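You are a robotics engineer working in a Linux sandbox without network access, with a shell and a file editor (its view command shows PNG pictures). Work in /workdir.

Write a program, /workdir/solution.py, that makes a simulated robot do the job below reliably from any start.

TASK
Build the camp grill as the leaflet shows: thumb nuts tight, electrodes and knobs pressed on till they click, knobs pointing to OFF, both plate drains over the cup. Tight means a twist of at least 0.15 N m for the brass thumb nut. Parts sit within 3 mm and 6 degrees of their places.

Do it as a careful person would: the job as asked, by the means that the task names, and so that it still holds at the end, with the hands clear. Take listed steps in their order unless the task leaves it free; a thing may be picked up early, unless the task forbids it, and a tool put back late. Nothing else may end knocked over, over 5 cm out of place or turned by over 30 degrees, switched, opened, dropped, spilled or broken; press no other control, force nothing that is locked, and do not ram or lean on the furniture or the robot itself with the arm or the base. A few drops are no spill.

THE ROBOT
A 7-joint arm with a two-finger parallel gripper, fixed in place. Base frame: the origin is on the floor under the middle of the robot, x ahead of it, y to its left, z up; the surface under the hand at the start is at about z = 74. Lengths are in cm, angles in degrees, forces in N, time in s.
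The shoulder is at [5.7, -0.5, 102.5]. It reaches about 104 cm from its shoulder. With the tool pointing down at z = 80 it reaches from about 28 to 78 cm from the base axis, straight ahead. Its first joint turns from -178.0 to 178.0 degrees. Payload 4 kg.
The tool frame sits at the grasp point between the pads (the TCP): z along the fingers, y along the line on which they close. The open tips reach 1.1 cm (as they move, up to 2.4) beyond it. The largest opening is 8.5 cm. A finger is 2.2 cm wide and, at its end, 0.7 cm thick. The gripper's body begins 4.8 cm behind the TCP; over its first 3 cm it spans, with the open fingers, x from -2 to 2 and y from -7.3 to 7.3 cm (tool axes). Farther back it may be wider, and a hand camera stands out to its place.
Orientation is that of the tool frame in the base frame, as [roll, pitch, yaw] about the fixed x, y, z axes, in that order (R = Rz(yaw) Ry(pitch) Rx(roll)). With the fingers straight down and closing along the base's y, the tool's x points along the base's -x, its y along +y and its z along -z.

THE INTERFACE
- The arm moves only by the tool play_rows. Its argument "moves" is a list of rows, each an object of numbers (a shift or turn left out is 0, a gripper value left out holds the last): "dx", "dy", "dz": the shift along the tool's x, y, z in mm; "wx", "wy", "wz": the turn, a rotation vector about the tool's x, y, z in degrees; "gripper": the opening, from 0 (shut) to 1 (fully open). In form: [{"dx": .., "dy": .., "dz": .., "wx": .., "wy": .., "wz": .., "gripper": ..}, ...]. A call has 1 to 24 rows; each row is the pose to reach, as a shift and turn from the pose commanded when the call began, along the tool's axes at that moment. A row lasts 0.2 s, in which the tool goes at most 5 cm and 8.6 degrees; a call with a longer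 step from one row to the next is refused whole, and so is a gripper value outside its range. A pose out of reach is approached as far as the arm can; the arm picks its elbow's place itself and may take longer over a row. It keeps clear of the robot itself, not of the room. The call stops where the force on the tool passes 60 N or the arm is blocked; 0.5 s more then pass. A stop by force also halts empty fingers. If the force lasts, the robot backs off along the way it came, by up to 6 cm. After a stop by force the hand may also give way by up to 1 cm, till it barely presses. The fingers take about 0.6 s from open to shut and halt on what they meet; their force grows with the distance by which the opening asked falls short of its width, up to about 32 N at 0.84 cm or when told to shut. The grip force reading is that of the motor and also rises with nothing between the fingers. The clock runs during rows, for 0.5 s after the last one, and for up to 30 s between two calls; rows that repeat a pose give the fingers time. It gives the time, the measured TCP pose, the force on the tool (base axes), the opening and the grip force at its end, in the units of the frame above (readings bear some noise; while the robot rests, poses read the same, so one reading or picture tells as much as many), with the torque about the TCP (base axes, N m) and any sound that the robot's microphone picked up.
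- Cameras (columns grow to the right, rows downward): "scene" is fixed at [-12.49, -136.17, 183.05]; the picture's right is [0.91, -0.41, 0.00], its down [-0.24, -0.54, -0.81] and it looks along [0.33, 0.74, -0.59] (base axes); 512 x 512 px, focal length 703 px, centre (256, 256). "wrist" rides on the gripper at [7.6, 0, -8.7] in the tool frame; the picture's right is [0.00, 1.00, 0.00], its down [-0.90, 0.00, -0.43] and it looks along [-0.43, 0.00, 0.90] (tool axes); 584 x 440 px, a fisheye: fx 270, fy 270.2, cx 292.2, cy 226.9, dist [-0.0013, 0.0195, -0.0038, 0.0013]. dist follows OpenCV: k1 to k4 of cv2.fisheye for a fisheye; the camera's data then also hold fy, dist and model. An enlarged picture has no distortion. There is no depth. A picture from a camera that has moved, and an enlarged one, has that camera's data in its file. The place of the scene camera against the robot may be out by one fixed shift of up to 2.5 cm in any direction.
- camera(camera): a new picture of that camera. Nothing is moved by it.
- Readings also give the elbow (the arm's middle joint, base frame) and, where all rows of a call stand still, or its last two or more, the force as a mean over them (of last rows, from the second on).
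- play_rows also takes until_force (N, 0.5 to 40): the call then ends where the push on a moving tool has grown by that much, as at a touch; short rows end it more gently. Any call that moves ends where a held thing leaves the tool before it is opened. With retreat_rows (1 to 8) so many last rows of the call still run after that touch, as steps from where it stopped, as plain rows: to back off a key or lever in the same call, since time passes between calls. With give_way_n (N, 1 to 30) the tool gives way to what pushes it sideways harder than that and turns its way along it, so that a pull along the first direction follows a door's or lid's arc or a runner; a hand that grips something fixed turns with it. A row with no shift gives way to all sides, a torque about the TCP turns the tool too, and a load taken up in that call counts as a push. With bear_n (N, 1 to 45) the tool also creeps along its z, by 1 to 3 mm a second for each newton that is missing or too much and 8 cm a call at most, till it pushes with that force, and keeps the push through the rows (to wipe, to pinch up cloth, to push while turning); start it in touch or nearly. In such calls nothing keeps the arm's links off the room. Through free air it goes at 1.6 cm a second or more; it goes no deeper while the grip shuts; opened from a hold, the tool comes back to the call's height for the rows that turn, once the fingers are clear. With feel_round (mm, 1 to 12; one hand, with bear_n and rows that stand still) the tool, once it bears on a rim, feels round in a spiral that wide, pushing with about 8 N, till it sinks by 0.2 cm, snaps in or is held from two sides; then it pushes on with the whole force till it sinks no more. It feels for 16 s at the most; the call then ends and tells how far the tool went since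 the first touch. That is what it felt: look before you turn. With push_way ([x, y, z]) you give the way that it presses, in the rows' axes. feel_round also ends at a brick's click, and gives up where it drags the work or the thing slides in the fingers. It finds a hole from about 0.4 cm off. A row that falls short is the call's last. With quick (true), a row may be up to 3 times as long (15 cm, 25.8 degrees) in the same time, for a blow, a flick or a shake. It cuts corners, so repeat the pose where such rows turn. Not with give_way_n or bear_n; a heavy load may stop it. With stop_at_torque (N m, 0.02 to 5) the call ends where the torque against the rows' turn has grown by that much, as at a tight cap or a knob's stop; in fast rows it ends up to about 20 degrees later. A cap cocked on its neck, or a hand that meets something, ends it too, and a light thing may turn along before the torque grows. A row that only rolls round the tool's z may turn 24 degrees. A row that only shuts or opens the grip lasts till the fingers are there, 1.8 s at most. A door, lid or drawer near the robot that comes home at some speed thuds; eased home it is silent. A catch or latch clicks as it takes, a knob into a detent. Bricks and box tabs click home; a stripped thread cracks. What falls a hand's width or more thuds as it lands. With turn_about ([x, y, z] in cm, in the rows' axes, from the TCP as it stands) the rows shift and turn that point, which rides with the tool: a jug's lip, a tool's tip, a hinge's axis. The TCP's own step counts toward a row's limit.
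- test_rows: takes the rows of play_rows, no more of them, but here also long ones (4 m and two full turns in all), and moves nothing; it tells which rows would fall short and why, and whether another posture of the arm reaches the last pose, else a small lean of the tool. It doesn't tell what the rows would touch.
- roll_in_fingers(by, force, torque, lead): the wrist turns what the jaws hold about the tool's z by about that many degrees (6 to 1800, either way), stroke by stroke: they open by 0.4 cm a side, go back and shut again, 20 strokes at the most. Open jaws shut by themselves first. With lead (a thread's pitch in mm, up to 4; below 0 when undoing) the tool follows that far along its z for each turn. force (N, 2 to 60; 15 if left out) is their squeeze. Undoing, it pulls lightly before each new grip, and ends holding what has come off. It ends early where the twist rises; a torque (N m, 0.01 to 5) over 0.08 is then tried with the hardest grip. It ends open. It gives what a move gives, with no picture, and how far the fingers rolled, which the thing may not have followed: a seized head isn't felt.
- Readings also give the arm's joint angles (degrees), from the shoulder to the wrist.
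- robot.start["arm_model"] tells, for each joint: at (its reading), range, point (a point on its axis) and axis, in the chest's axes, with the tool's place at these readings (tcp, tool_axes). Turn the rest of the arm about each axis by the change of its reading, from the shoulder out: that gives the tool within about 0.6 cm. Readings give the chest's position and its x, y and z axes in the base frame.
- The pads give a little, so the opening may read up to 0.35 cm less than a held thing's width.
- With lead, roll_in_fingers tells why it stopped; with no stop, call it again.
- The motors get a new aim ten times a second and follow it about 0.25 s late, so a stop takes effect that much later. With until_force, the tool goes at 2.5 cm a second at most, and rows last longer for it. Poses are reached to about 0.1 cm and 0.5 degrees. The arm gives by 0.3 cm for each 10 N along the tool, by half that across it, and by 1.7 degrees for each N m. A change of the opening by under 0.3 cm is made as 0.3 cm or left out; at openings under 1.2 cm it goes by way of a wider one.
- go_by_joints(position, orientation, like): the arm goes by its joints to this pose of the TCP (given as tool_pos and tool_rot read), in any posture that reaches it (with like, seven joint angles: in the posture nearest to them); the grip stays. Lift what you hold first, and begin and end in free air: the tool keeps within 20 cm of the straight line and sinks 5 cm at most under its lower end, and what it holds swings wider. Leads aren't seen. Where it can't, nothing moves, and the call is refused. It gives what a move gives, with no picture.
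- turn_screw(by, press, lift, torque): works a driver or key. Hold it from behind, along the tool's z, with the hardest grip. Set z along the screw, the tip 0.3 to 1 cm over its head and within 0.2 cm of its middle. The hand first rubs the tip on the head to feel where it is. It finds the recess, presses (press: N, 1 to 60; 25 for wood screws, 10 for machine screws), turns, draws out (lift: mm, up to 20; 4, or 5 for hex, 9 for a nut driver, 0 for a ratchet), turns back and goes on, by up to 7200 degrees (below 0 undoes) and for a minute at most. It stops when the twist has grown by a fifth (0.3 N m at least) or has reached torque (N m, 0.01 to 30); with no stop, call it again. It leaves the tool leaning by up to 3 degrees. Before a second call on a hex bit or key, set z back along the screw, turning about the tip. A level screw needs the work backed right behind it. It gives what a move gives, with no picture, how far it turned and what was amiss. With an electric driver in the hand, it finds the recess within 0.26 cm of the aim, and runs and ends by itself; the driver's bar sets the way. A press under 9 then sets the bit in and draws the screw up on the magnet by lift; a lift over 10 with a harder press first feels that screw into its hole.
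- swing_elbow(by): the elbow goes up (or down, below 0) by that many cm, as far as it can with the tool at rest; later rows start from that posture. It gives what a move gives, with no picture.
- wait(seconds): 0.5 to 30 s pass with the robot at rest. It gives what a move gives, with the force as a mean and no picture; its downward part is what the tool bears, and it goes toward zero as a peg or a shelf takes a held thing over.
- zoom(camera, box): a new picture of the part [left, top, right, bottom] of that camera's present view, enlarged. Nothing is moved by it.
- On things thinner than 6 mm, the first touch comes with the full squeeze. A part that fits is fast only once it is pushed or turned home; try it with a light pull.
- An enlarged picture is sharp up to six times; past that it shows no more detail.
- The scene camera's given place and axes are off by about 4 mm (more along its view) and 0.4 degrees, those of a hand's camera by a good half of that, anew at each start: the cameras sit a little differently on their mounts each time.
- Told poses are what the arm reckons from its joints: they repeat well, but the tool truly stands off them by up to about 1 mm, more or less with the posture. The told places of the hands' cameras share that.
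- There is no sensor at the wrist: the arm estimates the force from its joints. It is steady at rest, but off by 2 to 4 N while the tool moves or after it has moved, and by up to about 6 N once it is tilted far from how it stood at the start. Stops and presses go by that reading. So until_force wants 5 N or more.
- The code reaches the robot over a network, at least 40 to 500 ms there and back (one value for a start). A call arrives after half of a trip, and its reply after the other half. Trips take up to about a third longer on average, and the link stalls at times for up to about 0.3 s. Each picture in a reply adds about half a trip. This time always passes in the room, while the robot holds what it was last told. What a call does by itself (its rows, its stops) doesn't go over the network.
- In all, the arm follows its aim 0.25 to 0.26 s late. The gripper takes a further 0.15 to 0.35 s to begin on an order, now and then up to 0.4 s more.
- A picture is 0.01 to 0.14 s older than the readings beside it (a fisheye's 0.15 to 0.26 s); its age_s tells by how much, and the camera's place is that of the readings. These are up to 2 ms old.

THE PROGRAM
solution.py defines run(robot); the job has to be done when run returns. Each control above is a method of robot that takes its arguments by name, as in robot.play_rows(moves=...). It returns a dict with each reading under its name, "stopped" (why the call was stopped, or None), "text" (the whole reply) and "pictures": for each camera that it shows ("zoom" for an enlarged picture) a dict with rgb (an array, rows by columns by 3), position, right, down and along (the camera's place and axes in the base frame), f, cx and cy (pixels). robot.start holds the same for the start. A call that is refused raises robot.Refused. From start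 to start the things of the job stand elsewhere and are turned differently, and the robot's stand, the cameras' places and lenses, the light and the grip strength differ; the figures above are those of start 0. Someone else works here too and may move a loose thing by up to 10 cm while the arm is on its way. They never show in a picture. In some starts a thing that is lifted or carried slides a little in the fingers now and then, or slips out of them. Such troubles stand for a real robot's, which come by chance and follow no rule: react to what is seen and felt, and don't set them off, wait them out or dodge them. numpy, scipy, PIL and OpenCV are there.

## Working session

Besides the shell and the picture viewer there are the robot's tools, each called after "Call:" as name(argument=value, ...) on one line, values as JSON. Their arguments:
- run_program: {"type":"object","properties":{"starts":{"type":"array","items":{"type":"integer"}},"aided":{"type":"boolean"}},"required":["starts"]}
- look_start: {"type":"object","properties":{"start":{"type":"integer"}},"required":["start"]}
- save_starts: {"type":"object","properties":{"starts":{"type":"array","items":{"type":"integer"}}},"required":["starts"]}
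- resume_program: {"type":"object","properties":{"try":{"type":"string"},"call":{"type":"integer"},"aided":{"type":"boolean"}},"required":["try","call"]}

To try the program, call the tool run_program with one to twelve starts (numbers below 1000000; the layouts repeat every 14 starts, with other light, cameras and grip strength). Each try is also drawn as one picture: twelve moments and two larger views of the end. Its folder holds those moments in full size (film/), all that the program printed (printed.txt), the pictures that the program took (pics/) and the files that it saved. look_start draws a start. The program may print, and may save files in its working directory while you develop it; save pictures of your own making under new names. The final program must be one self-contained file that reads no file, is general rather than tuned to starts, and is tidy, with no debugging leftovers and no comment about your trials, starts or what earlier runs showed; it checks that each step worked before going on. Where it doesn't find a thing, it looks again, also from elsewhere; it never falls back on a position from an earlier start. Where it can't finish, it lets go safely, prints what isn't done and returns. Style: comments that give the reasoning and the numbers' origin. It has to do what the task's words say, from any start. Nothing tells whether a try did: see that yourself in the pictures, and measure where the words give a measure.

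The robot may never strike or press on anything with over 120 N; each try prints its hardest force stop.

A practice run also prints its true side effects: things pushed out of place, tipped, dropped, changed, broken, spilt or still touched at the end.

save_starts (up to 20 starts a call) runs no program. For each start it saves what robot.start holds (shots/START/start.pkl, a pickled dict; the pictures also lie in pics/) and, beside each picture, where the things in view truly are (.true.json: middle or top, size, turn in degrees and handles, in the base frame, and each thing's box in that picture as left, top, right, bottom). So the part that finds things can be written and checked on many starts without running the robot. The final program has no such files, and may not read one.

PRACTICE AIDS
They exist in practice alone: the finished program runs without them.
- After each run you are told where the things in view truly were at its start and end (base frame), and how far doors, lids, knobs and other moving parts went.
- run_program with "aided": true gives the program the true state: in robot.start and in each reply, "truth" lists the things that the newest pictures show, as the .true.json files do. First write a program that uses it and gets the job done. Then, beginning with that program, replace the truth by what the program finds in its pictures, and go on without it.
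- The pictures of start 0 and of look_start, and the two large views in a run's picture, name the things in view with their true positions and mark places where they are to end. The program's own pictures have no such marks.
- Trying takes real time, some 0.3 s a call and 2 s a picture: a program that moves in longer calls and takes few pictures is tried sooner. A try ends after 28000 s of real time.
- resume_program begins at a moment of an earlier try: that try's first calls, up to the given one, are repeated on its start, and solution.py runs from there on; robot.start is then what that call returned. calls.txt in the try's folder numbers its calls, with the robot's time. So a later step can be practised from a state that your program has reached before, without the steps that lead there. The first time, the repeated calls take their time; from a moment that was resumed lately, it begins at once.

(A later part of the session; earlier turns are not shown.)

```bash
cd /workdir; ls; ls runs; wc -l src/*.py
```

```text
__pycache__
base.py
box_fit.pkl
cal14.pkl
dev.py
harness.py
mbox.py
mont.py
mparts.py
o1.txt
o2.txt
old_kin.py
pics
probe1.py
probe2.py
probe3.py
probe4.py
probe5.py
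probe6.py
runs
shots
solution.py
src
start0
t.py
tfind.py
tmap.py
tplan.py
tri.py
view.py
world0.pkl
world1.pkl
world10.pkl
world11.pkl
world12.pkl
world13.pkl
world2.pkl
world3.pkl
world4.pkl
world5.pkl
world6.pkl
world7.pkl
world8.pkl
world9.pkl
002_start1
003_start2
004_start2
005_start2
006_start2
007_start2
008_start3
009_start14
009_start15
009_start16
009_start17
009_start18
009_start19
009_start20
010_start21
010_start22
010_start23
010_start24
010_start25
010_start26
010_start27
011_start2
012_start2
013_start2
014_start2
015_start2
016_start2
017_start2
018_start2
019_start0
019_start1
019_start3
019_start4
019_start5
019_start6
019_start7
019_start8
020_start2
  399 src/a_geometry.py
  134 src/b_shapes.py
  150 src/c_arm.py
  288 src/d_finder.py
   98 src/e_world.py
  139 src/f_plans.py
  262 src/g_job.py
 1470 total
```

```bash
cd /workdir; cat src/a_geometry.py src/b_shapes.py
```

```text
import functools
import itertools

import cv2
import numpy as np
from scipy.spatial import ConvexHull
from scipy.spatial.transform import Rotation

EX, EY, EZ = np.eye(3)


# ---------------------------------------------------------------- poses (4 x 4 matrices, cm and degrees)

def unit(v):
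    v = np.asarray(v, float)
    return v / np.linalg.norm(v, axis=-1, keepdims=True).clip(1e-12)


def rot(axis, degrees):
    return cv2.Rodrigues(unit(axis) * np.radians(degrees))[0]


def rotvec(R):
    return Rotation.from_matrix(R[:3, :3]).as_rotvec(degrees=True)


def pose(R=None, p=(0, 0, 0)):
    T = np.eye(4)
    if R is not None:
        T[:3, :3] = R
    T[:3, 3] = p
    return T


def flat_pose(x, y, z, yaw=0.0):
    return pose(rot(EZ, yaw), (x, y, z))


def inv(T):
    return pose(T[:3, :3].T, -T[:3, :3].T @ T[:3, 3])


def apply(T, points):
    return np.asarray(points, float) @ T[:3, :3].T + T[:3, 3]


def shifted(T, by):
    return pose(T[:3, :3], T[:3, 3] + by)


def turned(T, R, about):
    return pose(R @ T[:3, :3], about + R @ (T[:3, 3] - about))


def between(A, B, share):
    turn = Rotation.from_rotvec(share * rotvec(inv(A) @ B), degrees=True).as_matrix()
    return pose(A[:3, :3] @ turn, A[:3, 3] + share * (B - A)[:3, 3])


def heading(v):
    return float(np.degrees(np.arctan2(v[1], v[0])))


def towards(degrees):
    return np.array([np.cos(np.radians(degrees)), np.sin(np.radians(degrees)), 0.0])


def wrap(degrees, period=360.0):
    return (degrees + period / 2) % period - period / 2


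def angle(a, b):
    return float(np.degrees(np.arccos(np.clip(unit(a) @ unit(b), -1, 1))))


def align(a, b):
    """The smallest rotation that takes direction a to direction b."""
    axis = np.cross(a, b)
    return rot(axis, angle(a, b)) if np.linalg.norm(axis) > 1e-9 else np.eye(3)


def hand_down(camera_heading):
    """Tool axes with the fingers straight down and the camera on the side of this heading."""
    x = towards(camera_heading)
    return np.c_[x, np.cross(-EZ, x), -EZ]


# ---------------------------------------------------------------- shapes: unions of convex solids, with their edges

class Solid:
    """A convex body lofted through rings of points; each edge keeps the normals of its two faces."""

    def __init__(self, rings, drawn=True):
        rings = np.asarray(rings, float)
        self.corners = rings.reshape(-1, 3)
        self.middle = self.corners.mean(0)
        self.radius = np.linalg.norm(self.corners - self.middle, axis=1).max()
        self.planes = np.unique(ConvexHull(self.corners).equations.round(4), axis=0)
        following = np.roll(rings, -1, axis=1)
        sides = unit(np.cross(following[1:] - rings[:-1], rings[1:] - following[:-1]))
        outward = rings[:-1] + following[:-1] - 2 * rings[:-1].mean(1, keepdims=True)
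        sides *= np.sign((sides * outward).sum())
        cap = np.broadcast_to(unit(np.cross(rings[0] - rings[0].mean(0), following[0] - rings[0]).sum(0)), rings[:1].shape)
        cap = cap * np.sign(cap[0, 0] @ (rings[-1].mean(0) - rings[0].mean(0)))
        faces = np.concatenate([-cap, sides, cap])
        around = np.stack([rings, following, faces[:-1], faces[1:]], 2).reshape(-1, 4, 3)
        along = np.stack([rings[:-1], rings[1:], sides, np.roll(sides, 1, axis=1)], 2).reshape(-1, 4, 3)
        self.edges = np.concatenate([around, along]) if drawn else np.zeros((0, 4, 3))


def prism(outline, low, high, axes=(0, 1, 2), drawn=True):
    """An outline in two of the axes, drawn out along the third."""
    rings = np.zeros((2, len(outline), 3))
    rings[:, :, axes[:2]] = outline
    rings[:, :, axes[2]] = [[low], [high]]
    return Solid(rings, drawn)


def block(x0, x1, y0, y1, z0, z1, drawn=True):
    return prism([(x0, y0), (x1, y0), (x1, y1), (x0, y1)], z0, z1, drawn=drawn)


def circle(x, y, z, r, count=24):
    a = np.arange(count) * 2 * np.pi / count
    return np.c_[x + r * np.cos(a), y + r * np.sin(a), np.full(count, z)]


def lathe(profile, x=0.0, y=0.0, along_y=False, count=24, drawn=True):
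    """A convex profile of (radius, height) pairs turned about a z axis, or about the y axis."""
    rings = np.array([circle(x, y, z, r, count) for r, z in profile])
    return Solid(rings[:, :, [0, 2, 1]] if along_y else rings, drawn)


def mark(points, normal):
    """A closed line on a face, such as a hole's rim or a painted sign."""
    points = np.asarray(points, float)
    normal = np.broadcast_to(unit(normal), points.shape)
    return np.stack([points, np.roll(points, -1, axis=0), normal, normal], 1)


class Shape:
    SHARP = np.cos(np.radians(28))  # flatter creases only show where they are the outline

    def __init__(self, solids, marks=(), spacing=0.3, counts=None):
        self.solids = solids
        self.corners = np.concatenate([s.corners for s in solids])
        self.middle = (self.corners.min(0) + self.corners.max(0)) / 2
        self.radius = np.linalg.norm(self.corners - self.middle, axis=1).max()
        edges = np.concatenate([s.edges for s in solids] + list(marks))
        sharp = (edges[:, 2] * edges[:, 3]).sum(1) < self.SHARP
        sharp[len(edges) - sum(len(m) for m in marks):] = True
        length = np.linalg.norm(edges[:, 1] - edges[:, 0], axis=1)
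        self.counts = np.maximum(1, np.round(length / spacing)).astype(int) if counts is None else counts
        index = np.repeat(np.arange(len(edges)), self.counts)
        part = np.concatenate([(np.arange(n) + 0.5) / n for n in self.counts])[:, None]
        edges = edges[index]
        self.points = edges[:, 0] * (1 - part) + edges[:, 1] * part
        self.tangents = unit(edges[:, 1] - edges[:, 0])
        self.normals = edges[:, 2:]
        self.sharp = sharp[index]
        self.weights = np.minimum(1.0, (length / self.counts / spacing)[index])

    def facing(self, eye):
        """Indices of the edge points that show as a line from this eye point, were nothing in front of them."""
        front = np.einsum('nij,nj->ni', self.normals, unit(eye - self.points)) > 0
        return np.flatnonzero((front[:, 0] != front[:, 1]) | (self.sharp & front[:, 0]))

    def hides(self, points, eye, grow=-0.015):
        """Which points have a solid between them and the eye (each ray is clipped by the solid's planes)."""
        hidden = np.zeros(len(points), bool)
        rays = eye - points
        lengths = (rays * rays).sum(1)
        for solid in self.solids:
            to_middle = solid.middle - points
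            nearest = ((to_middle * rays).sum(1) / lengths).clip(0, 1)
            miss = ((to_middle - nearest[:, None] * rays) ** 2).sum(1)
            test = np.flatnonzero((miss < (solid.radius + grow + 0.05) ** 2) & ~hidden)
            if len(test):
                height = points[test] @ solid.planes[:, :3].T + solid.planes[:, 3] - grow
                rate = rays[test] @ solid.planes[:, :3].T
                rate[np.abs(rate) < 1e-9] = 1e-9
                cross = -height / rate
                enter = np.where(rate < 0, cross, 0).max(1)
                leave = np.where(rate > 0, cross, 1).min(1)
                hidden[test] = enter < leave
        return hidden

    def gap(self, points):
        """A lower bound of each point's distance from the shape; below 0 inside."""
        return np.min([(points @ s.planes[:, :3].T + s.planes[:, 3]).max(1) for s in self.solids], axis=0)


# ---------------------------------------------------------------- pictures

class Picture:
    """A picture with its camera model. `told` is the camera's pose as reported, `mount` the error of that pose."""

    def __init__(self, data, mount=None):
        self.rgb = data.get('rgb')
        u, _, vt = np.linalg.svd(np.array([data['right'], data['down'], data['along']], float).T)
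        self.told = pose(u @ vt, data['position'])
        self.mount = np.eye(4) if mount is None else mount
        self.focal = np.array([data['f'], data.get('fy', data['f'])], float)
        self.centre = np.array([data['cx'], data['cy']], float) - 0.5
        self.dist = np.array(data['dist'], float) if data.get('model') == 'fisheye' else None
        self.blockers = []
        self._slopes = None

    @property
    def pose(self):
        return self.told @ self.mount

    @property
    def eye(self):
        return self.pose[:3, 3]

    def _bent(self, t):
        return t * (1 + np.polyval(self.dist[::-1], t * t) * t * t)

    def pixel(self, points):
        q = apply(inv(self.pose), points)
        if self.dist is None:
            return self.centre + self.focal * q[..., :2] / q[..., 2:].clip(1e-3)
        r = np.linalg.norm(q[..., :2], axis=-1, keepdims=True) + 1e-9
        return self.centre + self.focal * q[..., :2] / r * self._bent(np.arctan2(r, q[..., 2:]).clip(0, 1.6))

    def ray(self, pixels):
        xy = (np.asarray(pixels, float) - self.centre) / self.focal
        r = np.linalg.norm(xy, axis=-1, keepdims=True) + 1e-9
        t = np.arctan(r) if self.dist is None else r
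        for _ in range(0 if self.dist is None else 6):
            t = t * r / self._bent(t)
        return np.concatenate([np.sin(t) * xy / r, np.cos(t)], -1) @ self.pose[:3, :3].T

    def on_level(self, pixels, z):
        d = self.ray(pixels)
        return self.eye + d * (z - self.eye[2]) / d[..., 2:]

    def inside(self, pixels, margin=0):
        size = np.array(self.rgb.shape[1::-1])
        return ((pixels >= margin) & (pixels <= size - 1 - margin)).all(-1)

    def blocked(self, points):
        """Which points are behind the things known to stand in this picture: the hand, a held part, the box."""
        hidden = np.zeros(len(points), bool)
        for shape, T, grow in self.blockers:
            hidden |= shape.hides(apply(inv(T), points), apply(inv(T), self.eye), grow)
        return hidden

    @property
    def slopes(self):
        """Colour gradients. The square root lifts edges on the dark parts; the unit is the picture's own grain."""
        if self._slopes is None:
            image = cv2.GaussianBlur(np.sqrt(self.rgb.astype(np.float32) + 6), (0, 0), 0.9)
            gx, gy = (cv2.Sobel(image, cv2.CV_32F, *order, scale=1 / 8) for order in ((1, 0), (0, 1)))
            grain = np.median(np.sqrt((gx * gx + gy * gy).sum(2))[::4, ::4]) + 0.02
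            self._slopes = gx / grain, gy / grain
        return self._slopes


def sample(image, pixels):
    """Bilinear lookup at an array (rows, columns, 2) of pixel places."""
    pixels = pixels.astype(np.float32)
    return cv2.remap(image, pixels[..., 0], pixels[..., 1], cv2.INTER_LINEAR, borderMode=cv2.BORDER_REPLICATE)


# ---------------------------------------------------------------- fitting a shape's edges to pictures

class Edges:
    """The visible edge points of a posed shape in one picture, and the picture's edges found across them."""
    PEAKS = 5

    def __init__(self, shape, T, picture, reach, most=700, keep=None):
        eye = apply(inv(T), picture.eye)
        index = shape.facing(eye)
        if keep is not None:
            index = index[keep(shape.points[index])]
        index = index[picture.inside(picture.pixel(apply(T, shape.points[index])), 4)]
        index = index[~shape.hides(shape.points[index], eye)]
        index = index[~picture.blocked(apply(T, shape.points[index]))]
        if len(index) > most:
            index = index[np.linspace(0, len(index) - 1, most).astype(int)]
        points = apply(T, shape.points[index])
        pixels = picture.pixel(points)
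        # derivative[n, k]: how pixel n moves when its point moves along base axis k
        derivative = (picture.pixel(points[:, None] + 0.01 * np.eye(3)) - pixels[:, None]) / 0.01
        scale = np.linalg.norm(derivative, axis=(1, 2)) / np.sqrt(2)
        along = np.einsum('nk,nkc->nc', shape.tangents[index] @ T[:3, :3].T, derivative)
        self.weights = shape.weights[index] * np.minimum(1, 1.5 * np.linalg.norm(along, axis=1) / scale)
        along = unit(along)
        self.across = along[:, ::-1] * [1, -1]
        self.index, self.points, self.pixels, self.picture = index, points, pixels, picture
        self.pull = np.einsum('nkc,nc->nk', derivative, self.across)
        self.scale = float(np.median(scale)) if len(index) else 1.0
        self.reach = int(np.clip(reach * self.scale, 5, 70))
        self.offsets = self.strengths = np.zeros((0, self.PEAKS))
        self.profile = np.zeros((len(index), 2 * self.reach + 1), np.float32)
        if len(index):
            self._find_peaks(along)

    def _find_peaks(self, along):
        steps = np.arange(-self.reach, self.reach + 1)
        line = self.pixels[:, None] + steps[:, None] * self.across[:, None]
        gx, gy = (sum(sample(g, line + k * along[:, None]) for k in (-2, 0, 2)) / 3 for g in self.picture.slopes)
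        ax, ay = self.across[:, 0, None, None], self.across[:, 1, None, None]
        response = np.linalg.norm(gx * ax + gy * ay, axis=2)
        askew = np.linalg.norm(gx * ay - gy * ax, axis=2)
        value = np.maximum(0, response - 1.5 * askew) ** 2 * self.picture.inside(line)
        value = value / (value + 3.0 ** 2)  # an edge three times the grain counts half
        left, mid, right = response[:, :-2], response[:, 1:-1], response[:, 2:]
        peaks = np.where((mid > left) & (mid >= right), value[:, 1:-1], 0)
        self.profile[:, 1:-1] = peaks
        best = np.argsort(-peaks * (1 - 0.5 * np.abs(steps[1:-1]) / self.reach), axis=1)[:, :self.PEAKS]
        fine = 0.5 * (left - right) / np.minimum(left - 2 * mid + right, -1e-6)
        self.offsets = steps[1:-1][best] + np.take_along_axis(fine, best, 1).clip(-0.5, 0.5)
        self.strengths = np.take_along_axis(peaks, best, 1)

    def motion(self, pivot):
        """Pixels across each edge for a shift (cm) and a turn (degrees) of the shape about the pivot."""
        return np.c_[self.pull, np.radians(np.cross(self.points - pivot, self.pull))]

    def support(self, width=1.5):
        """For each point, how well an edge of the picture lies on it (0 to 1)."""
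        return (self.strengths * np.exp(-0.5 * (self.offsets / width) ** 2)).max(1, initial=0)


def best_guess(found, jacobians, spread, width, rng):
    """Random search, narrowed round by round, for the step that puts most model edges on picture edges."""
    tables = []
    for e in found:
        blur = max(1.0, width * e.scale)
        kernel = np.exp(-0.5 * (np.arange(-int(2 * blur), int(2 * blur) + 1) / blur) ** 2)
        padded = np.pad(e.profile, ((0, 0), (len(kernel) // 2,) * 2))
        table = np.max([k * padded[:, i:i + e.profile.shape[1]] for i, k in enumerate(kernel)], axis=0)
        table[:, [0, -1]] = 0
        tables.append(table * e.weights[:, None])
    total = sum(e.weights.sum() for e in found)
    elite = np.zeros((1, len(spread)))
    for size in (1.0, 0.35, 0.15, 0.07):
        tries = np.r_[elite, elite[rng.integers(len(elite), size=1200)] + rng.normal(size=(1200, len(spread))) * spread * size]
        score = -0.004 * total * ((tries / spread) ** 2).sum(1)
        for e, J, table in zip(found, jacobians, tables):
            column = np.rint(tries @ J.T + e.reach).astype(int).clip(0, 2 * e.reach)
            score += table[np.arange(len(J)), column].sum(1)
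        elite = tries[np.argsort(-score)[:25]]
    return elite[0]


def settle(found, jacobians, spread, step, so_far, widths=(3.0, 2.0, 1.5, 1.2, 1.2)):
    """Least squares with soft matches between model and picture edges; returns the step and its covariance."""
    J = np.concatenate(jacobians)
    offsets, strengths, weights = (np.concatenate([getattr(e, k) for e in found]) for k in ('offsets', 'strengths', 'weights'))
    for width in widths:
        match = strengths * np.exp(-0.5 * ((offsets - (J @ step)[:, None]) / width) ** 2)
        # Neighbouring points share their errors, so each counts as a tenth of a measurement good to 1 px.
        match *= (0.1 * weights / (match.sum(1) + 0.1))[:, None]
        information = J.T @ (J * match.sum(1)[:, None]) + np.diag(spread ** -2.0)
        step = np.linalg.solve(information, J.T @ (match * offsets).sum(1) - so_far / spread ** 2)
    return step, np.linalg.inv(information)


def moved(T, twist, pivot):
    return shifted(turned(T, Rotation.from_rotvec(twist[3:], degrees=True).as_matrix(), pivot), twist[:3])


def support(found):
    total = sum(e.weights.sum() for e in found)
    return float(sum(e.support() @ e.weights for e in found) / (total + 10))


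def fit(shape, T, pictures, freedom, pivot=None, keep=None, search=True):
    """Moves a shape onto the pictures. Each row of freedom is a twist that it may be off by (one sigma).

    Returns the pose, the share of its visible edges that the pictures show, and the sigma left along each row
    as a share of that row.
    """
    freedom = np.asarray(freedom, float)
    pivot = apply(T, shape.middle) if pivot is None else pivot
    spread, so_far = np.ones(len(freedom)), np.zeros(len(freedom))
    slack = np.linalg.norm(freedom[:, :3], axis=1).max() + np.radians(np.linalg.norm(freedom[:, 3:], axis=1).max()) * shape.radius / 2
    rng = np.random.default_rng(0)
    covariance = np.diag(spread)
    for size in ((1.0, 0.4, 0, 0) if search else (0, 0)):
        found = [Edges(shape, T, p, max(0.15, 2.2 * slack * size), 350 if size else 900, keep) for p in pictures]
        found = [e for e in found if len(e.index)]
        if not found:
            return T, 0.0, spread
        jacobians = [e.motion(pivot) @ freedom.T for e in found]
        step = best_guess(found, jacobians, spread * size, 0.1 * slack * size, rng) if size else 0 * spread
        step, covariance = settle(found, jacobians, spread, step, so_far)
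        so_far = so_far + step
        T = moved(T, step @ freedom, pivot)
        pivot = pivot + (step @ freedom)[:3]
    return T, support([Edges(shape, T, p, 0, 900, keep) for p in pictures]), np.sqrt(np.diag(covariance))


def on_table(shift, turn):
    """The freedom of a thing that rests on a level surface."""
    return np.diag([shift, shift, 0, 0, 0, turn])[[0, 1, 5]]


# ---------------------------------------------------------------- the kit, as measured in enlarged pictures
# The box's frame has its origin on the table under the box's middle, x to the right and y to the back.

BURNER_X, BURNER_Z, STUD_Y, STUD_TOP = 7.7, 4.0, 7.72, 5.4
SOCKET_X, SOCKET_Y, SOCKET_TOP = 3.0, 0.11, 3.63
STEM_X, STEM_Y, STEM_TOP, DECK_TOP = 9.2, -9.5, 7.18, 5.32
SADDLE_TOP, FENCE_TOP, RIM_TOP, RECESS_Y, RECESS_FLOOR = 4.4, 5.0, 7.5, -8.3, 2.2
SIDE_SLOT_X, SIDE_SLOT_Y, BACK_SLOT_Y, CLIP_FLOOR, CLIP_TOP = 16.06, 2.71, 12.26, 3.3, 6.0
TAB_HOLE_Y, BLOCK_HOLE_X, BLOCK_TOP, RACK_FLOOR, RACK_PITCH = 5.9, 2.2, 1.8, 0.6, 3.5


def box_shape():
    solids = [block(-15.5, 15.5, -6.3, 11.7, 1.63, 2.13), block(-0.3, 0.3, -6.02, 11.42, 2.13, RIM_TOP),
              block(-15.5, 15.5, -6.3, -6.02, 2.13, RIM_TOP), block(-15.5, 15.5, 11.42, 11.7, 2.13, RIM_TOP),
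              block(-2.9, 2.9, -10.3, -6.3, 1.63, RECESS_FLOOR), block(-2.9, 2.9, -12.3, -10.3, 1.63, 4.56)]
    marks = []
    for s in (-1, 1):
        x = s * BURNER_X
        solids += [block(s * 15.22, s * 15.5, -6.3, 11.7, 2.13, RIM_TOP), block(s * 2.9, s * 15.5, -12.3, -6.3, 1.63, DECK_TOP),
                   lathe([(0.8, 2.13), (0.8, 3.85)], x, STUD_Y), lathe([(0.25, 3.85), (0.25, STUD_TOP)], x, STUD_Y, count=16),
                   lathe([(0.8, 2.13), (0.8, SOCKET_TOP)], s * SOCKET_X, SOCKET_Y)]
        solids.append(prism([(0.4 * towards(a))[:2] + (s * STEM_X, STEM_Y) for a in range(-45, 226, 27)], DECK_TOP, STEM_TOP))
        marks.append(mark(circle(s * SOCKET_X, SOCKET_Y, SOCKET_TOP, 0.39, 16), EZ))
        for inner, outer, end in ((-3.51, -4.85, -5.13), (3.73, 5.07, 5.35)):  # the saddles and their fences
            solids.append(block(x - 1, x + 1, inner, outer, 2.13, 3.12))
            for u in (-1, 1):
                solids += [block(x + u, x + u * 2.81, inner, outer, 2.13, SADDLE_TOP),
                           block(x + u * 2.52, x + u * 2.81, inner, end, SADDLE_TOP, FENCE_TOP),
                           block(x + u * 1.41, x + u * 2.52, outer, end, SADDLE_TOP, FENCE_TOP)]
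        for a, b, end in ((-3.19, -1.42, -3.49), (8.61, 6.83, 8.91)):  # each clip has two cheeks and an end
            solids += [block(s * 15.5, s * 15.82, a, b, 3, CLIP_TOP), block(s * 16.3, s * 16.57, a, b, 3, CLIP_TOP),
                       block(s * 15.5, s * 16.57, a, end, 3, CLIP_TOP)]
        solids += [block(s * 7.21, s * 9, 11.7, 12.02, 3, CLIP_TOP), block(s * 7.21, s * 9, 12.5, 12.77, 3, CLIP_TOP),
                   block(s * 9, s * 9.3, 11.7, 12.77, 3, CLIP_TOP)]
    return Shape(solids, marks, 0.25)


def burner_shape():
    tab = [(-1.1, 3.5), (1.1, 3.5), (1.1, 6.6), (0.6, 7.1), (-0.6, 7.1), (-1.1, 6.6)]
    solids = [lathe([(0.9, -7.15), (0.9, 3.3), (0.39, 4.1)], along_y=True), prism(tab, -0.2, 0.2)]
    marks = [mark(circle(0, TAB_HOLE_Y, 0.2, 0.365, 16), EZ)]
    marks += [mark(circle(0, 0.7 * i - 4.95, 0.9, 0.1, 6) @ R.T, R @ EZ) for i in range(12) for R in (rot(EY, -32), rot(EY, 32))]
    return Shape(solids, marks, 0.15)


def plate_shape(drain_side):
    s = drain_side
    solids = [block(-7.55, 7.55, -8.27, 9.5, 0.8, 1.1), block(-7.55, 7.55, 9.15, 9.5, 1.1, 2.7),
              block(-7.55, -7.2, -8.27, 9.5, 1.1, 2.7), block(7.2, 7.55, -8.27, 9.5, 1.1, 2.7),
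              block(-s * 7.55, s * 4.73, -8.27, -7.92, 1.1, 2.7), block(s * 4.92, s * 7.06, -9.46, -8.27, 0.8, 1.1)]
    solids += [block(a * 7.25, a * 5.75, y, y - np.sign(y) * 1.5, 0, 0.8, drawn=False) for a in (-1, 1) for y in (-7.97, 9.2)]
    solids += [block(x - 0.27, x + 0.27, -5.9, 8.2, 1.1, 1.45) for x in 1.6 * (np.arange(8) - 3.5) if s < 0]
    return Shape(solids, (), 0.25)


def nut_shape():
    a = np.arange(36) * np.pi / 18
    rings = [np.c_[np.outer(1.08 + 0.14 * np.cos(6 * a) - less, [1, 1]) * np.c_[np.cos(a), np.sin(a)], np.full(36, z)]
             for less, z in ((0, 0.8), (0, 1.95))]
    return Shape([lathe([(0.75, 0), (0.75, 0.8)]), Solid(rings)], [mark(circle(0, 0, 2.0, 0.335, 16), EZ)], 0.08)


def knob_shape():
    bar = [(-0.57, -1.63), (0.57, -1.63), (0.57, 1.08), (0, 1.75), (-0.57, 1.08)]
    return Shape([lathe([(1.91, 0), (1.91, 0.9), (1.5, 1.69)], count=32), prism(bar, 1.69, 2.75)],
                 [mark([(-0.3, 0.45, 2.75), (0.3, 0.45, 2.75), (0, 1.4, 2.75)], EZ)], 0.1)


def cup_shape():
    walls = [block(s * 2.52, s * 2.8, -1.9, 1.9, 0.3, 3.6) for s in (-1, 1)] + \
            [block(-2.52, 2.52, s * 1.62, s * 1.9, 0.3, 3.6) for s in (-1, 1)]
    return Shape([block(-2.8, 2.8, -1.9, 1.9, 0, 0.3)] + walls, (), 0.15)


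def guard_shape(half):
    outline = [(-half, 0), (half, 0), (half, 6.8), (half - 1.2, 8), (1.2 - half, 8), (-half, 6.8)]
    return Shape([prism(outline, -0.15, 0.15, (0, 2, 1))], (), 0.2)


SHAPES = {
    'box': box_shape(),
    'burner': burner_shape(),
    'nut': nut_shape(),
    'electrode': Shape([lathe([(0.24, -1.3), (0.32, -1.05), (0.32, 0)], count=16), lathe([(0.65, 0), (0.65, 1.7), (0.4, 2.0)]),
                        lathe([(0.08, 2.0), (0.08, 2.8)], count=6)], (), 0.08),
    'tent': Shape([prism([(-2.41, 0), (2.41, 0), (2.41, 1.08), (0, 2.15), (-2.41, 1.08)], -4.85, 4.85, (0, 2, 1))], (), 0.15),
    'knob': knob_shape(),
    'cup': cup_shape(),
    'flat plate': plate_shape(1),
    'ribbed plate': plate_shape(-1),
    'back guard': guard_shape(8.9),
    'side guard': guard_shape(5.8),
    'block': Shape([block(-4.2, 4.2, -2, 2, 0, BLOCK_TOP)],
                   [mark(circle(s * BLOCK_HOLE_X, 0, BLOCK_TOP, 0.42, 16), EZ) for s in (-1, 1)], 0.15),
    'leaflet': Shape([prism([(0, 0), (15.25, 26.4), (15.5, 26.25), (0.25, -0.15)], -20.9, 20.9, (1, 2, 0))], (), 1.0),
}


# ---------------------------------------------------------------- the hand (tool frame), from its pictures

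FULL_OPENING, PAD_HALF_WIDTH, PAD_LENGTH = 8.53, 1.1, 3.76


def tip(opening):
    """How far the pads reach beyond the TCP: they swing on links 5.7 cm long, and reach 1.1 cm when open."""
    return np.sqrt(5.715 ** 2 - (3.7 - (FULL_OPENING - opening) / 2) ** 2) - 3.256


def pads_shape(opening):
    """Each pad is a layer of rubber on a light metal plate."""
    end, half = tip(opening), opening / 2 + 0.01
    outline = [(-1.1, end - PAD_LENGTH), (1.1, end - PAD_LENGTH), (1.1, end - 0.35), (0.75, end), (-0.75, end), (-1.1, end - 0.35)]
    return Shape([prism(outline, s * (half + a), s * (half + b), (0, 2, 1)) for s in (-1, 1) for a, b in ((0, 0.156), (0.156, 0.665))], (), 0.08)


@functools.lru_cache(64)
def hand_shape(opening):
    """The palm and the fingers: all of the hand that its camera sees."""
    end, half = tip(opening), opening / 2
    solids = [block(-1.6, 1.6, -3.8, 3.8, -9, -4.8)]
    for s in (-1, 1):
        knuckle = [(half + 0.4, end - 3.6), (half + 1.9, end - 3.6), (half + 3.2, end - 5.2), (6.2 + 0.16 * half, -7), (6.2, -9.5), (0.5, -7)]
        solids += [block(-1.1, 1.1, s * half, s * (half + 0.7), end - PAD_LENGTH, end),
                   block(-0.75, 0.75, s * (half + 0.7), s * (half + 1.4), end - PAD_LENGTH, end - 0.6),
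                   prism(np.array(knuckle) * [s, 1], -1.5, 1.5, (1, 2, 0))]
    return Shape(solids, (), 1.0)


# Behind the fingers: the palm, the gripper's body, the wrist, a plug's housing, and two cameras.
WRIST = Shape([block(-2, 2, -3.8, 3.8, -9, -4.8), lathe([(3.8, -14), (3.8, -8.7)], count=12), lathe([(4.7, -36), (4.7, -14)], count=12),
               block(-5.3, -3.3, -1.6, 1.6, -12, -8.7), block(3.3, 7.7, -4.3, 4.3, -17, -14.5),
               prism([(3.3, -12), (9.8, -12), (9.8, -8), (8.6, -8), (3.3, -9.2)], -2.2, 2.2, (0, 2, 1))], (), 1.0)
```

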